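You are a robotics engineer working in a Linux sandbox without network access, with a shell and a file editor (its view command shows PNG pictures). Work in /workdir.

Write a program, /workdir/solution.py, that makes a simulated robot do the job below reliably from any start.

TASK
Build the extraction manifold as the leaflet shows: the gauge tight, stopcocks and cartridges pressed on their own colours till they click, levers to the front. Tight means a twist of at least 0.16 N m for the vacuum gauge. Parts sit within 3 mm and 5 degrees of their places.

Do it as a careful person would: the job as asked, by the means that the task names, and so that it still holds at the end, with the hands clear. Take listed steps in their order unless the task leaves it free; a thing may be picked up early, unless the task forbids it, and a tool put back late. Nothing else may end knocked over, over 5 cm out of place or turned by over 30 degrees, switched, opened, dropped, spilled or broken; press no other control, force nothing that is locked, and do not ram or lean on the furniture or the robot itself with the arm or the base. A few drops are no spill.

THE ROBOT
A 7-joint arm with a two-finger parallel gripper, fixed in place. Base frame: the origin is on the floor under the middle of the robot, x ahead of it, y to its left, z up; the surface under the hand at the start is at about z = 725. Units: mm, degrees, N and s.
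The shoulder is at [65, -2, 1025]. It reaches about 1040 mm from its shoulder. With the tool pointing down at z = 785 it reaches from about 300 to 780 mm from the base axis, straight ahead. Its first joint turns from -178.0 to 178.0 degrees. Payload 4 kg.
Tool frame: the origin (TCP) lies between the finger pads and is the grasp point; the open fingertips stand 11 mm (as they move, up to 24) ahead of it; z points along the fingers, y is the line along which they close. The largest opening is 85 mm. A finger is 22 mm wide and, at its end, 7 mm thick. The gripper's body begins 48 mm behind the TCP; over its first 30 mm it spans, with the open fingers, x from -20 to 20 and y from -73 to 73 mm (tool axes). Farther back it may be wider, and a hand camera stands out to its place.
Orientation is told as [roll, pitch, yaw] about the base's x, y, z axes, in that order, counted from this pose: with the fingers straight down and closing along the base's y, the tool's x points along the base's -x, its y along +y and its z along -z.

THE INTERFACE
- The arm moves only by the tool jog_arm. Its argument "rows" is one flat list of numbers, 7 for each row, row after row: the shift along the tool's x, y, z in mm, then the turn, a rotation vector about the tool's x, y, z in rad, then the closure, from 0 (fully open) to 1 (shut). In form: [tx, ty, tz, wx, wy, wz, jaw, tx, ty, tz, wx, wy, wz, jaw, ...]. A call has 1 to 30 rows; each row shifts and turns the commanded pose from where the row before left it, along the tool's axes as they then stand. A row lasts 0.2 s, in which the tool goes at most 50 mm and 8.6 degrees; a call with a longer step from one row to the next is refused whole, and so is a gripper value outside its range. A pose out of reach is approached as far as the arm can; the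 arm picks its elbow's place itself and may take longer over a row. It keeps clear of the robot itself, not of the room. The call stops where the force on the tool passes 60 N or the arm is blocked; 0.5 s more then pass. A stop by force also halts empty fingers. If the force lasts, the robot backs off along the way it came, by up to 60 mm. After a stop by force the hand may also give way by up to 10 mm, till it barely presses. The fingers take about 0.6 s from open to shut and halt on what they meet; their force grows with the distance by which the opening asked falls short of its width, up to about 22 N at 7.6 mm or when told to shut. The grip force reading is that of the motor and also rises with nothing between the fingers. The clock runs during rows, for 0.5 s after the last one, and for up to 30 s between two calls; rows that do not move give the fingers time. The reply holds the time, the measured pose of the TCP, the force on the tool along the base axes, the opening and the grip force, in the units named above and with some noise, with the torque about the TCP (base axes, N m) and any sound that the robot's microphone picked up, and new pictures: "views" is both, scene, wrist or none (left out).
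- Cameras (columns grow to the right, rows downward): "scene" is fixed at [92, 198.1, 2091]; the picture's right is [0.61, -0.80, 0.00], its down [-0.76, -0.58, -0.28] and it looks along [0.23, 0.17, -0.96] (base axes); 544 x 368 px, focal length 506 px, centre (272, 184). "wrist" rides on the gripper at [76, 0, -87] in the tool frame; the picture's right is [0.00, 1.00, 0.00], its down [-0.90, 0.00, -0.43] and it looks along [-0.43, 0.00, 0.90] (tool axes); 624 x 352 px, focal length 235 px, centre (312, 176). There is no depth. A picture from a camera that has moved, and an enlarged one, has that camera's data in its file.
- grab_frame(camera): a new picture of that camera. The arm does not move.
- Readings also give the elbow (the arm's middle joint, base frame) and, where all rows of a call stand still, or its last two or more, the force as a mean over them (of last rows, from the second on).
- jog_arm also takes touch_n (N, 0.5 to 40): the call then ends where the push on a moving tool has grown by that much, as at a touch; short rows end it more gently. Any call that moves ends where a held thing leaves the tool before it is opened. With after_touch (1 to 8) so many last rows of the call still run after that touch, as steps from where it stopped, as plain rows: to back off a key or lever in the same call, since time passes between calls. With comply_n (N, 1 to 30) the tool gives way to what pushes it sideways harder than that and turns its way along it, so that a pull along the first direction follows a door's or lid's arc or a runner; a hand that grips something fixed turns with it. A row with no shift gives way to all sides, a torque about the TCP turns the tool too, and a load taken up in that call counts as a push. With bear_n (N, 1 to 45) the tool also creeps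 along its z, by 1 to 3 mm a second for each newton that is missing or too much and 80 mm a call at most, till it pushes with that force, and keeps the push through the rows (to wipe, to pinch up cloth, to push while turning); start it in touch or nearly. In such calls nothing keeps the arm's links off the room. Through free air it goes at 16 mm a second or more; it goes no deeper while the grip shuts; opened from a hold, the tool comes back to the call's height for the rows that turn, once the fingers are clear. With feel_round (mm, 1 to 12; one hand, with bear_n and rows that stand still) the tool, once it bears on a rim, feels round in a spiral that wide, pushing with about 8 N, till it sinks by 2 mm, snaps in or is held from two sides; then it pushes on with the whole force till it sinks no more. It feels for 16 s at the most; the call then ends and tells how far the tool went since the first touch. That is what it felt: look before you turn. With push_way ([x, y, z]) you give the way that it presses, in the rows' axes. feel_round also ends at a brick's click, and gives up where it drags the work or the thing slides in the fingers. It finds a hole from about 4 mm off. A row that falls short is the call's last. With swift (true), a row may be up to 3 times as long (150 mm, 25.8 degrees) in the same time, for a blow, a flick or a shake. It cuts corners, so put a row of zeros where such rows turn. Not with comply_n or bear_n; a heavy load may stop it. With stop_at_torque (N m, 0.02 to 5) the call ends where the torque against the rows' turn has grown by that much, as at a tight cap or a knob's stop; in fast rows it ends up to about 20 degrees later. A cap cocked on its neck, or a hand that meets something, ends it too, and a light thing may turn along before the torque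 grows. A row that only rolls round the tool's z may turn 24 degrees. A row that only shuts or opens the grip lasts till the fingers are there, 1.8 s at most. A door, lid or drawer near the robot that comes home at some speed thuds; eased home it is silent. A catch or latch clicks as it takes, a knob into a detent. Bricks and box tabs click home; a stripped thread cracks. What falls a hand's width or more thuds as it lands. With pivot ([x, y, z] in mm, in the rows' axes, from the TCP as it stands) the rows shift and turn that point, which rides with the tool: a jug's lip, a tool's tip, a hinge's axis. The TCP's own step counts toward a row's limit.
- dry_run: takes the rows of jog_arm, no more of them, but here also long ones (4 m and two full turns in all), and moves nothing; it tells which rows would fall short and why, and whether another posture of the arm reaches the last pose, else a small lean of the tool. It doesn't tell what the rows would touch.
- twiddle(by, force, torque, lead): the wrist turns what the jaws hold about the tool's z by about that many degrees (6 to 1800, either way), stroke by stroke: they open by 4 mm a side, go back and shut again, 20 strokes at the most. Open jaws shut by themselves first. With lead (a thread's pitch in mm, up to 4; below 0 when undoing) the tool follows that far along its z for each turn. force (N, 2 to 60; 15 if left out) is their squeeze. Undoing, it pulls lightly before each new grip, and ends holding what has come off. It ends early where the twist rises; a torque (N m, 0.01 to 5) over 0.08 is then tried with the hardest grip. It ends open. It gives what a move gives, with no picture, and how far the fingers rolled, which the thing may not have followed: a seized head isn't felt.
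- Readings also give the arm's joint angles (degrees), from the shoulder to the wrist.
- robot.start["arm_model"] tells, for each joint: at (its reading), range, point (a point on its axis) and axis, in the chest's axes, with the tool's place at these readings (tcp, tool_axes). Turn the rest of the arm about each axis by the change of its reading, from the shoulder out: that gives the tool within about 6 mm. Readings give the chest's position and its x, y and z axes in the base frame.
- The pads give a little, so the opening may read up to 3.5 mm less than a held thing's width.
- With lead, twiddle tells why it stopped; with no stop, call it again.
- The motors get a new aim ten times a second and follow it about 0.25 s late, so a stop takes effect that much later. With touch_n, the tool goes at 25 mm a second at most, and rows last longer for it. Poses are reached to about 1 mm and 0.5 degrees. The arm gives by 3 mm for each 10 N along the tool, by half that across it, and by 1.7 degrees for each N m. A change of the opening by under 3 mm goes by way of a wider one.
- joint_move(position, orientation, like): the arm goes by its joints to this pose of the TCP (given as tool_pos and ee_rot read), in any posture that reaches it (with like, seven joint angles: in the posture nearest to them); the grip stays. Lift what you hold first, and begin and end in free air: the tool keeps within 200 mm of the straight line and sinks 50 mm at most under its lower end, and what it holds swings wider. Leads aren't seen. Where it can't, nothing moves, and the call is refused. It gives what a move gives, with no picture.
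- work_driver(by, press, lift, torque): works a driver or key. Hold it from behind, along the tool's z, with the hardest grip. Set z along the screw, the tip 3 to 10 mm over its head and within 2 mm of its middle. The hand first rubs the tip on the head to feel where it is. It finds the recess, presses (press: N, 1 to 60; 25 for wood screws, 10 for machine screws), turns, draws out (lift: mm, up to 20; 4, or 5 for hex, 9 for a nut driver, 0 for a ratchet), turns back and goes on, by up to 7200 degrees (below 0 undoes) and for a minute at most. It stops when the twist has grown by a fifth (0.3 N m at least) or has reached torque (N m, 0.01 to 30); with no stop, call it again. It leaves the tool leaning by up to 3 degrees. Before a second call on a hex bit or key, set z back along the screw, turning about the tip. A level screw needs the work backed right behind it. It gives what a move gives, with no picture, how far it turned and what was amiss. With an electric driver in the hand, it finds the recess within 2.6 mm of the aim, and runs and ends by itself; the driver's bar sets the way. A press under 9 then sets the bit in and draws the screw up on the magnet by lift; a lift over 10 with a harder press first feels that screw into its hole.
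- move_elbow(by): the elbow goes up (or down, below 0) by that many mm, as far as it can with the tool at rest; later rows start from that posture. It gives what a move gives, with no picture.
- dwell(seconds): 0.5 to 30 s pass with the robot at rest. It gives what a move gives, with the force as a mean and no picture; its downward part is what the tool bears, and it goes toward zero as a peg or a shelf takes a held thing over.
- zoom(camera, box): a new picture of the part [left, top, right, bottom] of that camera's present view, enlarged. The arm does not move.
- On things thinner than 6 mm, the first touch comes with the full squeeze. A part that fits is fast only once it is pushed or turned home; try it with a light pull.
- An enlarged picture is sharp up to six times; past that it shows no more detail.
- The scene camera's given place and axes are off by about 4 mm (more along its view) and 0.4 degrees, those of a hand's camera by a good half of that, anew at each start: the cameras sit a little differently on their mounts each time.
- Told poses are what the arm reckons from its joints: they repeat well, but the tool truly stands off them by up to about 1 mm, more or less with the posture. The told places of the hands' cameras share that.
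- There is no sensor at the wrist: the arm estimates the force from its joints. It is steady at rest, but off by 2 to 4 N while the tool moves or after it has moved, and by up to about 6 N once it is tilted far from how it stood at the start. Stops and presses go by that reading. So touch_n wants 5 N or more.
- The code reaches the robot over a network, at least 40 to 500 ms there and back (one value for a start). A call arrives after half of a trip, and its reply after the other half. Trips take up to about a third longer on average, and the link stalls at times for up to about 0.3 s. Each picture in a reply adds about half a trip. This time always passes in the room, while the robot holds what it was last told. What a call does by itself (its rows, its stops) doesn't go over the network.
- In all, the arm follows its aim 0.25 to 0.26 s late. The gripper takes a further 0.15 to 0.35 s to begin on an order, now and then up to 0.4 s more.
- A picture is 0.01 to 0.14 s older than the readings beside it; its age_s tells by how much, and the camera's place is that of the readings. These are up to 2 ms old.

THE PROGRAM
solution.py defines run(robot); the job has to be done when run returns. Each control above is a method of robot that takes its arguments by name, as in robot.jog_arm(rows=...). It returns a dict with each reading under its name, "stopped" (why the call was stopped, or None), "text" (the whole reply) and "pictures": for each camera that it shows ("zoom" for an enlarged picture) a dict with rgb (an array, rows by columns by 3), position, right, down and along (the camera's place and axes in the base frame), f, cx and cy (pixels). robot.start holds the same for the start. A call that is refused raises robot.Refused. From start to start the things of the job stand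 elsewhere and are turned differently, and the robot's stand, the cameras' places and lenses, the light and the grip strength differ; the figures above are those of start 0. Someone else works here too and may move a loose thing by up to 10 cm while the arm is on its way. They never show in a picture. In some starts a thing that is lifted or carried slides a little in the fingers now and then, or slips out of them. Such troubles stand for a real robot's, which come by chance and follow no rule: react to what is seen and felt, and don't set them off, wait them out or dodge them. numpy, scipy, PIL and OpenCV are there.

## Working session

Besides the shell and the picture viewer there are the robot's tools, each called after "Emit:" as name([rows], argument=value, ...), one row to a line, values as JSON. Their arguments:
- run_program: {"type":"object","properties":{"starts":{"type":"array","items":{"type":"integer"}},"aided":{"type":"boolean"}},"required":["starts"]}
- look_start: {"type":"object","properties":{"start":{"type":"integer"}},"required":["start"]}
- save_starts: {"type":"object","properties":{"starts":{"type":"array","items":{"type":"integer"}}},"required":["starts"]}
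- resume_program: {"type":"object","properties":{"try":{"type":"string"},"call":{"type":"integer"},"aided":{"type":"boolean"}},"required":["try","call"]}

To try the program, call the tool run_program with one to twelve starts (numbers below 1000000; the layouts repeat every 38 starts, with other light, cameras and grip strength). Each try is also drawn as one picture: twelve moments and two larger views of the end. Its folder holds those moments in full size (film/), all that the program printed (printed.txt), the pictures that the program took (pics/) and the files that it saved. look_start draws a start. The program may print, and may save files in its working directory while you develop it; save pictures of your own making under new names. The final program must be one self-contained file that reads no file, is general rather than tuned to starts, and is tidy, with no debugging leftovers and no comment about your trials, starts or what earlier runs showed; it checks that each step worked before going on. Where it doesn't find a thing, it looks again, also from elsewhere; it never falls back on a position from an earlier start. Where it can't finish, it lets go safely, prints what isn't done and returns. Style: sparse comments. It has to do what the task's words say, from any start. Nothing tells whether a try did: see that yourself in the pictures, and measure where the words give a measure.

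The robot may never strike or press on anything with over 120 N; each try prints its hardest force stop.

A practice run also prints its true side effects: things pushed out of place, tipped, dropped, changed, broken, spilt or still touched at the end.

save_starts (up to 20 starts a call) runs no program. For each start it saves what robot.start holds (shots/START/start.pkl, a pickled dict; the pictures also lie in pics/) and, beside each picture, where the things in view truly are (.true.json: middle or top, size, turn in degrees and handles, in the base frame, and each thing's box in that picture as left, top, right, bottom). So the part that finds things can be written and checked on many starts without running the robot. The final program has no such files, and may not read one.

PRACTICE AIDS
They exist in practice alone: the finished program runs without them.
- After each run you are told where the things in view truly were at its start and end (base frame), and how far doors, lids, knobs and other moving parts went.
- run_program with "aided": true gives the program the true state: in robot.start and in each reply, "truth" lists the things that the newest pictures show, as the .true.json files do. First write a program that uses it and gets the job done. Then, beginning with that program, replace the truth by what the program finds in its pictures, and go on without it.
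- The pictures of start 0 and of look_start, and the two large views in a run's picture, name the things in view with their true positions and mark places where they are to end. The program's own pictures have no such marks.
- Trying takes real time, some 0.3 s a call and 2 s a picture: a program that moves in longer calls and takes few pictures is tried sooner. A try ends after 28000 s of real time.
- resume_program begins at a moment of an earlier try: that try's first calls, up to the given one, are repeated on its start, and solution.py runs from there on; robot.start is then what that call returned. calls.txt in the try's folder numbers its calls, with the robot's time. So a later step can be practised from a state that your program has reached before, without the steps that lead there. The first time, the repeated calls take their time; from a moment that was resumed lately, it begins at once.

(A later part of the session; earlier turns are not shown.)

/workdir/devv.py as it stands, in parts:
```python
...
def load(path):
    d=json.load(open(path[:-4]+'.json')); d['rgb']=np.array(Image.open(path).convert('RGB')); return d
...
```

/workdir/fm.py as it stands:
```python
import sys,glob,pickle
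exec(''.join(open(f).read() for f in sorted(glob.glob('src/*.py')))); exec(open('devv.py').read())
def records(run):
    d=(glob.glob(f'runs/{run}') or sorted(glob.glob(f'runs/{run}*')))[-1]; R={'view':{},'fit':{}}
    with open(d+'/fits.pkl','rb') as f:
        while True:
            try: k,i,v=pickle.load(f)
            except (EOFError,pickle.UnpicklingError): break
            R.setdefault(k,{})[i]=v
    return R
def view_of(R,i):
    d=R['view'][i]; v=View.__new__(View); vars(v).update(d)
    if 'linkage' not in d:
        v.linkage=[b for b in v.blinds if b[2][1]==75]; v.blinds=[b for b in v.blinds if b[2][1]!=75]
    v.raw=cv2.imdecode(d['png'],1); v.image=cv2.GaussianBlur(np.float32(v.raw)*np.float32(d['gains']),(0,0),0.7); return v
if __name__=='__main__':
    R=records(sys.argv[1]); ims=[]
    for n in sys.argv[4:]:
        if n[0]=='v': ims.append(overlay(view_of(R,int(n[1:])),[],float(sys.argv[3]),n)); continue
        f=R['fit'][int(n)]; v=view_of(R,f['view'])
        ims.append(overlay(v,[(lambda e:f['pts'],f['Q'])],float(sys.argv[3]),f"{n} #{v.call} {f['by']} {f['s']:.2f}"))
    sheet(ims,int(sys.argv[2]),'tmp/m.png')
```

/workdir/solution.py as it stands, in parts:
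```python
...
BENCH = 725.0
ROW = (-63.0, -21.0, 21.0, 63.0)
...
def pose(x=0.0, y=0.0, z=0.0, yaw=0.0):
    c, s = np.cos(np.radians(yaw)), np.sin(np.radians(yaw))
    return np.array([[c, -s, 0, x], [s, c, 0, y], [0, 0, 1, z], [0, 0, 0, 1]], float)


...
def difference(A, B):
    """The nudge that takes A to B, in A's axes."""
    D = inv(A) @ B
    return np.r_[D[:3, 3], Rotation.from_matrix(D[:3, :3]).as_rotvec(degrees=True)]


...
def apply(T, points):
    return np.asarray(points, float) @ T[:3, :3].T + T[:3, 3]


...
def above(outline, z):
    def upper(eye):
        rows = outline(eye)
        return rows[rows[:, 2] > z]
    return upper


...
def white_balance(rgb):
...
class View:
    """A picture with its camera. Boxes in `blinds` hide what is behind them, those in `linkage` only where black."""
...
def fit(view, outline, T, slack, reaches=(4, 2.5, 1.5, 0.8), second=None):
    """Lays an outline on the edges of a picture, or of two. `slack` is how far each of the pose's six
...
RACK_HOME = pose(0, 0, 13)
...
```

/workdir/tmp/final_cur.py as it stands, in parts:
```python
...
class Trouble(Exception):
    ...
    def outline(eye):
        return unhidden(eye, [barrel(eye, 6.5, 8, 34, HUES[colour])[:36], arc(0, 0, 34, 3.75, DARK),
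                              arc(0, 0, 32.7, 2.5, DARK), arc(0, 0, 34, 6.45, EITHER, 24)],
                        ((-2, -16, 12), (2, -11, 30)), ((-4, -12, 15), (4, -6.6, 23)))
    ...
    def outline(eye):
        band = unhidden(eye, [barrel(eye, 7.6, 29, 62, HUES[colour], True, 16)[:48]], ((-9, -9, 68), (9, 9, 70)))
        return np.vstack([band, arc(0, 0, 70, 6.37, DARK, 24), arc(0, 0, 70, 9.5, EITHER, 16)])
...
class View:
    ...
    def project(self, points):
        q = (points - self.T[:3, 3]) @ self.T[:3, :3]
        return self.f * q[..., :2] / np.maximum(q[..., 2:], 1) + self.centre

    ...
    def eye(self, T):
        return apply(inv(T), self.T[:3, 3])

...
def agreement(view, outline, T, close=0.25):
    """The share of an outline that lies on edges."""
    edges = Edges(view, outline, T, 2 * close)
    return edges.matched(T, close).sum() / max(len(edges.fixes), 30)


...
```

View /workdir/tmp/m2.png

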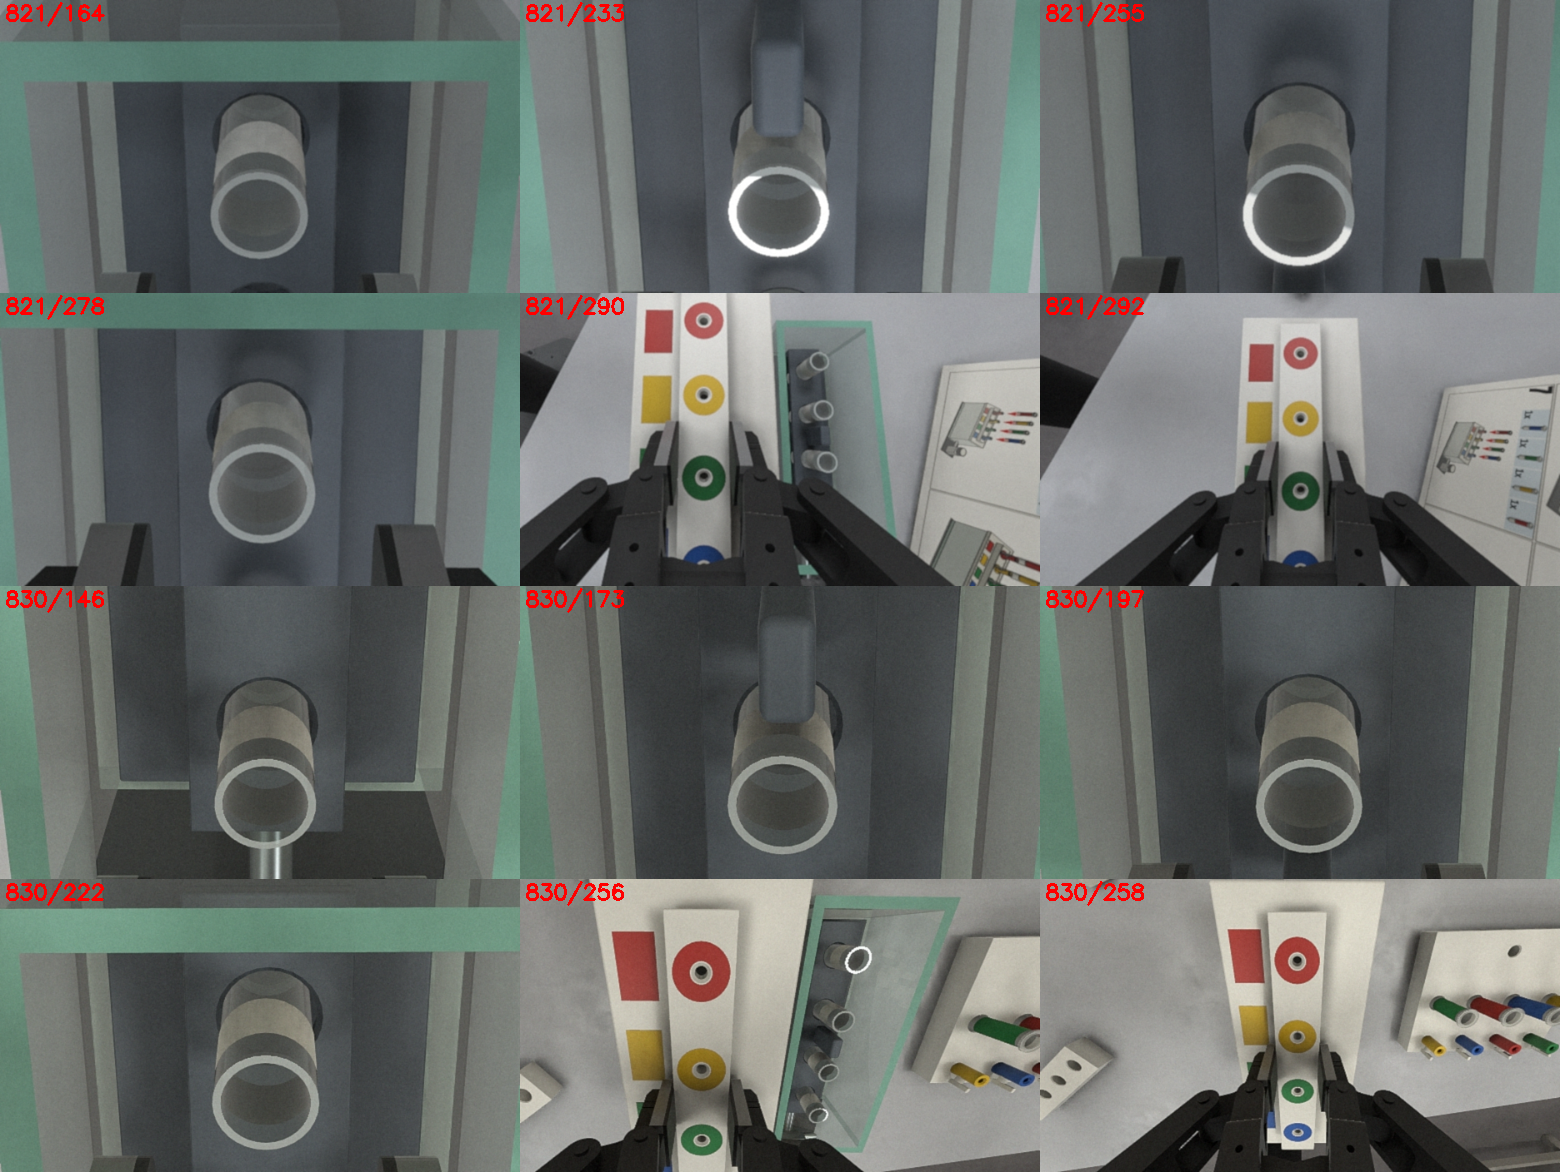

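```bash
cd /workdir && cat > tmp/mm.py <<'E'
from off import *
d='runs/048_start830'
for i,n in enumerate(('146','173','197','222')):
    p=f'{d}/pics/{n}_zoom.png'; im=cv2.imread(p)
    j=json.load(open(p[:-3]+'json')); v=View(dict(j,rgb=im[...,::-1]),white_balance(cv2.imread(d+'/pics/000_wrist.png')[...,::-1]))
    T=pose(597,295,BENCH,-147)@pose(-33)@RACK_HOME@pose(ROW[3-i],0,3)
    F,sh=fit(v,above(tube_outline,40),T,(3,3,3,0,0,0),(3,2.5,1.5,.8))
    print(830,n,'share %.2f'%sh,np.round(difference(T,F)[:3],1))
# tank, rack, lid, stopcocks (x,y,yaw), cartridges, gauge
E={800:((348,455,124),None,(367,428,124),[(406,379,124),(382,413,124),(359,448,124),(335,483,124)],[(402,376),(378,411),(355,446),(331,481)],(285,549)),
803:((368,447,-21),(337,460),(336,458,-21),[(276,476,-21),(315,461,-21),(354,446,-20),(394,431,-21)],[(277,481),(317,466),(356,451),(395,436)],(474,407)),
806:((443,480,42),(419,457),(419,457,42),[(375,412,42),(406,440,42),(438,468,42),(469,496,42)],[(372,415),(403,444),(434,472),(466,500)],(527,556)),
809:((639,161,-9),(605,166),(606,165,-9),[(543,171,-9),(585,164,-10),(626,157,-9),(668,151,-9)],[(544,175),(586,169),(627,162),(669,155)],(751,143)),
812:((316,339,48),None,(294,314,48),[(255,264,49),(283,295,48),(311,326,48),(339,357,48)],[(251,267),(279,298),(308,329),(336,361)],(392,422)),
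815:((609,185,70),(597,154),(597,154,70),[(580,93,70),(595,133,71),(609,172,70),(623,212,70)],[(576,95),(590,134),(605,174),(619,213)],(647,291)),
818:((337,510,-90),(337,542),(337,544,-90),[(332,607,-90),(332,565,-91),(332,523,-91),(331,481,-90)],[(337,607),(337,565),(337,523),(337,481)],(336,397)),
821:((446,532,-23),(415,544),(416,545,-23),[(356,566,-23),(395,549,-22),(434,532,-24),(472,516,-23)],[(358,570),(397,553),(436,537),(474,520)],(550,487)),
824:((372,424,-147),(400,441),(400,442,-147),[(450,480,-147),(415,457,-147),(380,434,-147),(344,412,-147)],[(453,476),(417,453),(382,430),(347,408)],(278,362)),
827:((211,370,-35),(184,390),(184,388,-35),[(129,420,-35),(164,396,-34),(198,373,-34),(233,349,-34)],[(132,424),(166,400),(201,376),(236,353)],(304,306)),
830:((597,295,-147),(624,314),(625,313,-147),[(675,351,-147),(640,329,-147),(604,306,-148),(569,283,-148)],[(678,347),(642,325),(607,302),(572,280)],(502,234)),
833:((286,409,-94),None,(288,442,-94),[(289,505,-94),(285,463,-94),(282,421,-94),(279,379,-94)],[(293,505),(290,463),(287,421),(284,380)],(278,297))}
for n,(t,r,l,S,C,g) in E.items():
    T=pose(t[0],t[1],0,t[2])@pose(-33); off=lambda p,x,y=0: float(np.hypot(*(apply(T,(x,y,0))[:2]-p[:2])))
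    print(n,'rack',r and round(off(r,0),1),'lid %.1f'%off(l,0),'cocks %.1f'%max(off(s,x,-4.7) for s,x in zip(S,ROW)),'deg',max(abs(s[2]-t[2]) for s in S),'carts %.1f'%max(off(c,x) for c,x in zip(C,ROW)),'gauge %.1f'%off(g,146))
E
./py tmp/mm.py; tail -60 solution.py; cmp solution.py runs/048_start800/solution.py && echo "same as run"; grep -nE "open\(|imwrite|truth|pickle|np\.load|sleep" solution.py
```

```text
830 146 share 0.32 [-1.1 -0.3  1.8]
830 173 share 0.30 [-0.6  0.4  1.2]
830 197 share 0.32 [-2.7  0.6  5.7]
830 222 share 0.26 [-3.7  0.1  7.9]
800 rack None lid 0.7 cocks 1.0 deg 0 carts 1.2 gauge 0.4
803 rack 1.2 lid 1.5 cocks 1.4 deg 1 carts 1.4 gauge 0.7
806 rack 1.1 lid 1.1 cocks 0.9 deg 0 carts 0.8 gauge 0.4
809 rack 1.4 lid 1.2 cocks 1.3 deg 1 carts 1.4 gauge 0.5
812 rack None lid 0.5 cocks 1.3 deg 1 carts 1.2 gauge 1.0
815 rack 0.7 lid 0.7 cocks 0.8 deg 1 carts 0.6 gauge 0.7
818 rack 1.0 lid 1.0 cocks 1.6 deg 1 carts 1.0 gauge 1.0
821 rack 1.1 lid 0.4 cocks 1.0 deg 1 carts 1.1 gauge 0.8
824 rack 1.0 lid 0.3 cocks 0.7 deg 0 carts 0.6 gauge 0.9
827 rack 1.1 lid 0.9 cocks 1.4 deg 1 carts 1.2 gauge 0.9
830 rack 1.2 lid 0.3 cocks 0.7 deg 1 carts 1.3 gauge 0.6
833 rack None lid 0.3 cocks 1.0 deg 0 carts 0.9 gauge 0.7
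        for _ in range(3):
            before = self.held
            square = before @ pose(yaw=heading_of(inv(before)) % 180 - 90)
            ray = lever - (inv(square) @ self.eyes.seat)[:3, 3]
            behind_it = lever - ray * (lever[2] + 26) / ray[2]
            arm.go(arm.reachable(goal @ pose(-behind_it[0], -27.5 - behind_it[1], 20) @ inv(square), 0), 15)
            self.check_hold()
            if np.allclose(before, self.held):
                break
        twist = np.clip(yaw_of(inv(arm.now @ square) @ self.lever_seen()), -LEVER_PLAY, LEVER_PLAY)
        turn = twist - yaw_of(inv(square) @ self.held)
        if abs(turn) > 1.8:
            self.held, self.hold.bias = self.held @ pose(yaw=turn), pose(yaw=-turn) @ self.hold.bias
        return abs(turn) > 1.8

    def fit_cartridge(self, colour):
        part = CARTRIDGES[colour]
        if part in self.fast:
            return
        self.pick(part, 29, LID, [
            (part.grasp(h, lean), pose(PORTS[colour], 0, 46, side - h), 12, lean + 3 * abs(np.cos(np.radians(side))))
            for lean in LEANS[:8] for h in range(0, 360, 30) for side in range(0, 360, 30)])
        goal = self.bring(pose(z=30))
        self.check_hold()
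        self.lower(goal, 8, 5)
        self.plug(goal)

    def steps(self):
        return ([("finding the things", self.find_things), ("reading the colours", self.read_tray),
                 ("gauge", self.fit_gauge), ("rack", self.fit_rack)]
                + [(tube.name, partial(self.fit_tube, tube, x)) for tube, x in zip(TUBES, ROW)]
                + [("lid", self.fit_lid)]
                + [(f"{c} stopcock", partial(self.fit_stopcock, c)) for c in PORTS]
                + [(f"{c} cartridge", partial(self.fit_cartridge, c)) for c in PORTS])

    def attempt(self, name, step):
        for again in range(5):
            try:
                self.arm.unwind()
                if again:
                    self.take_stock()
                for part in list(self.lost):
                    self.regain(part)
                step()
                return True
            except Trouble as trouble:
                print(f"{name}: {trouble}")
                with suppress(Trouble):
                    self.back_off()
        return False


def run(robot):
    job = Job(robot)
    steps = job.steps()
    while steps and job.attempt(*steps[0]):
        steps.pop(0)
    with suppress(Trouble):
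        job.back_off()
    print("Not done: " + ", ".join(name for name, _ in steps) if steps else "The manifold is built.")
same as run
```

View /workdir/runs/048_start821/film.png

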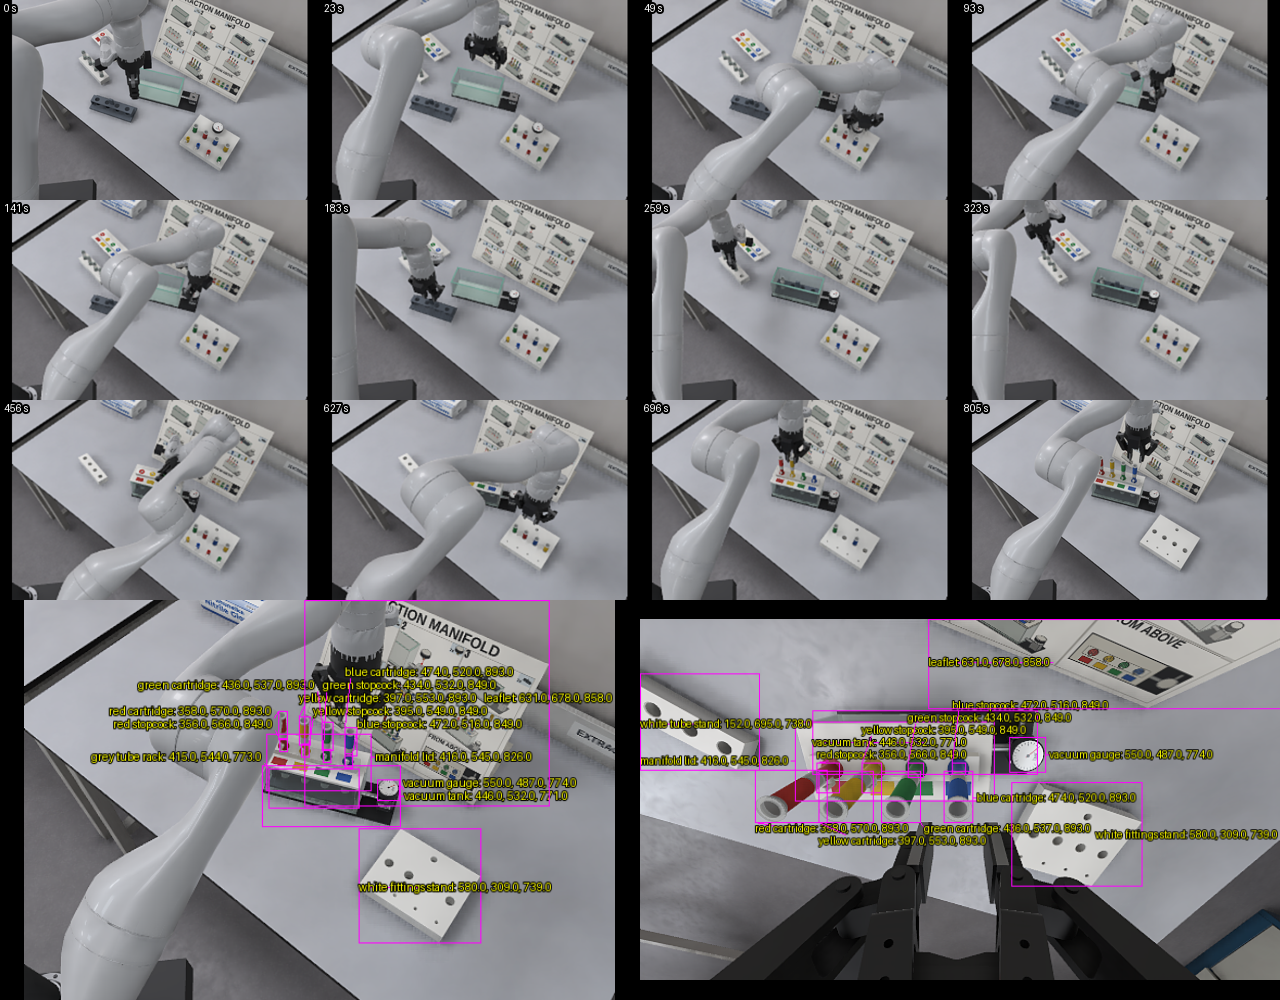

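```bash
cd /workdir && cat > tmp/mm.py <<'E'
from off import *
d='runs/048_start830'; g=white_balance(cv2.imread(d+'/pics/000_wrist.png')[...,::-1])
def view(n):
    p=f'{d}/pics/{n}_zoom.png'; im=cv2.imread(p); return View(dict(json.load(open(p[:-3]+'json')),rgb=im[...,::-1]),g),im
TK=pose(597,295,BENCH,-147)@pose(-33); ims=[]
def draw(v,im,outline,F):
    for q in v.project(apply(F,outline(v.eye(F))[:,:3])): cv2.circle(im,tuple(int(round(a)) for a in q),1,(0,0,255),-1)
for i,n in enumerate(('146','173','197','222')):
    v,im=view(n); T=TK@RACK_HOME@pose(ROW[3-i],0,3); o=above(tube_outline,40)
    F,sh=max((fit(v,o,T@pose(a,b),(3,3,3,0,0,0),(2.5,1.5,.8)) for a in range(-8,9,2) for b in range(-8,9,2)),key=lambda f:f[1])
    print(n,'share %.2f'%sh,np.round(difference(T,F)[:3],1)); draw(v,im,o,F); ims.append(cv2.resize(im,(624,352)))
for n in ('252','256'):
    v,im=view(n); tank,s=max((fit(v,tank_outline,TK@pose(a,b),(4,4,4,0,0,1)) for a in (-4,0,4) for b in (-4,0,4)),key=lambda f:agreement(v,tank_outline,f[0],.5))
    print(n,'tank',np.round(difference(TK,tank),1),round(s,2)); draw(v,im,tank_outline,tank)
    for a in ROW:
        T=tank@RACK_HOME@pose(a,0,3); o=above(tube_outline,60); F,sh=fit(v,o,T,(2,2,0,0,0,0),(2.5,1.5,.8)); draw(v,im,o,F)
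        print('   ',a,'share %.2f'%sh,np.round(difference(T,F)[:3],1))
    ims.append(cv2.resize(im,(624,352)))
cv2.imwrite('tmp/m2.png',np.vstack([np.hstack(ims[i:i+2]) for i in range(0,len(ims),2)]))
E
./py tmp/mm.py
```

```text
146 share 0.94 [ 0.  -5.2  0.2]
173 share 0.85 [-0.2 -5.8 -0. ]
197 share 0.82 [-0.2 -4.3 -0.1]
222 share 0.92 [ 0.6 -4.7 -0.3]
252 tank [ 1.7 -2.  -1.4 -0.  -0.  -0.4] 0.55
    -63.0 share 0.86 [ 0.3 -1.  -0. ]
    -21.0 share 0.23 [1.2 0.7 0. ]
    21.0 share 0.22 [ 0.8 -0.2  0. ]
    63.0 share 0.94 [ 1.2 -0.7  0. ]
256 tank [-0.2 -3.5 -2.4  0.   0.  -0.4] 0.58
    -63.0 share 0.75 [ 0.9 -0.9 -0. ]
    -21.0 share 0.94 [ 0.9 -0.2  0. ]
    21.0 share 0.94 [ 1.2 -1.3  0. ]
    63.0 share 0.54 [ 1.4 -1.1  0. ]
```

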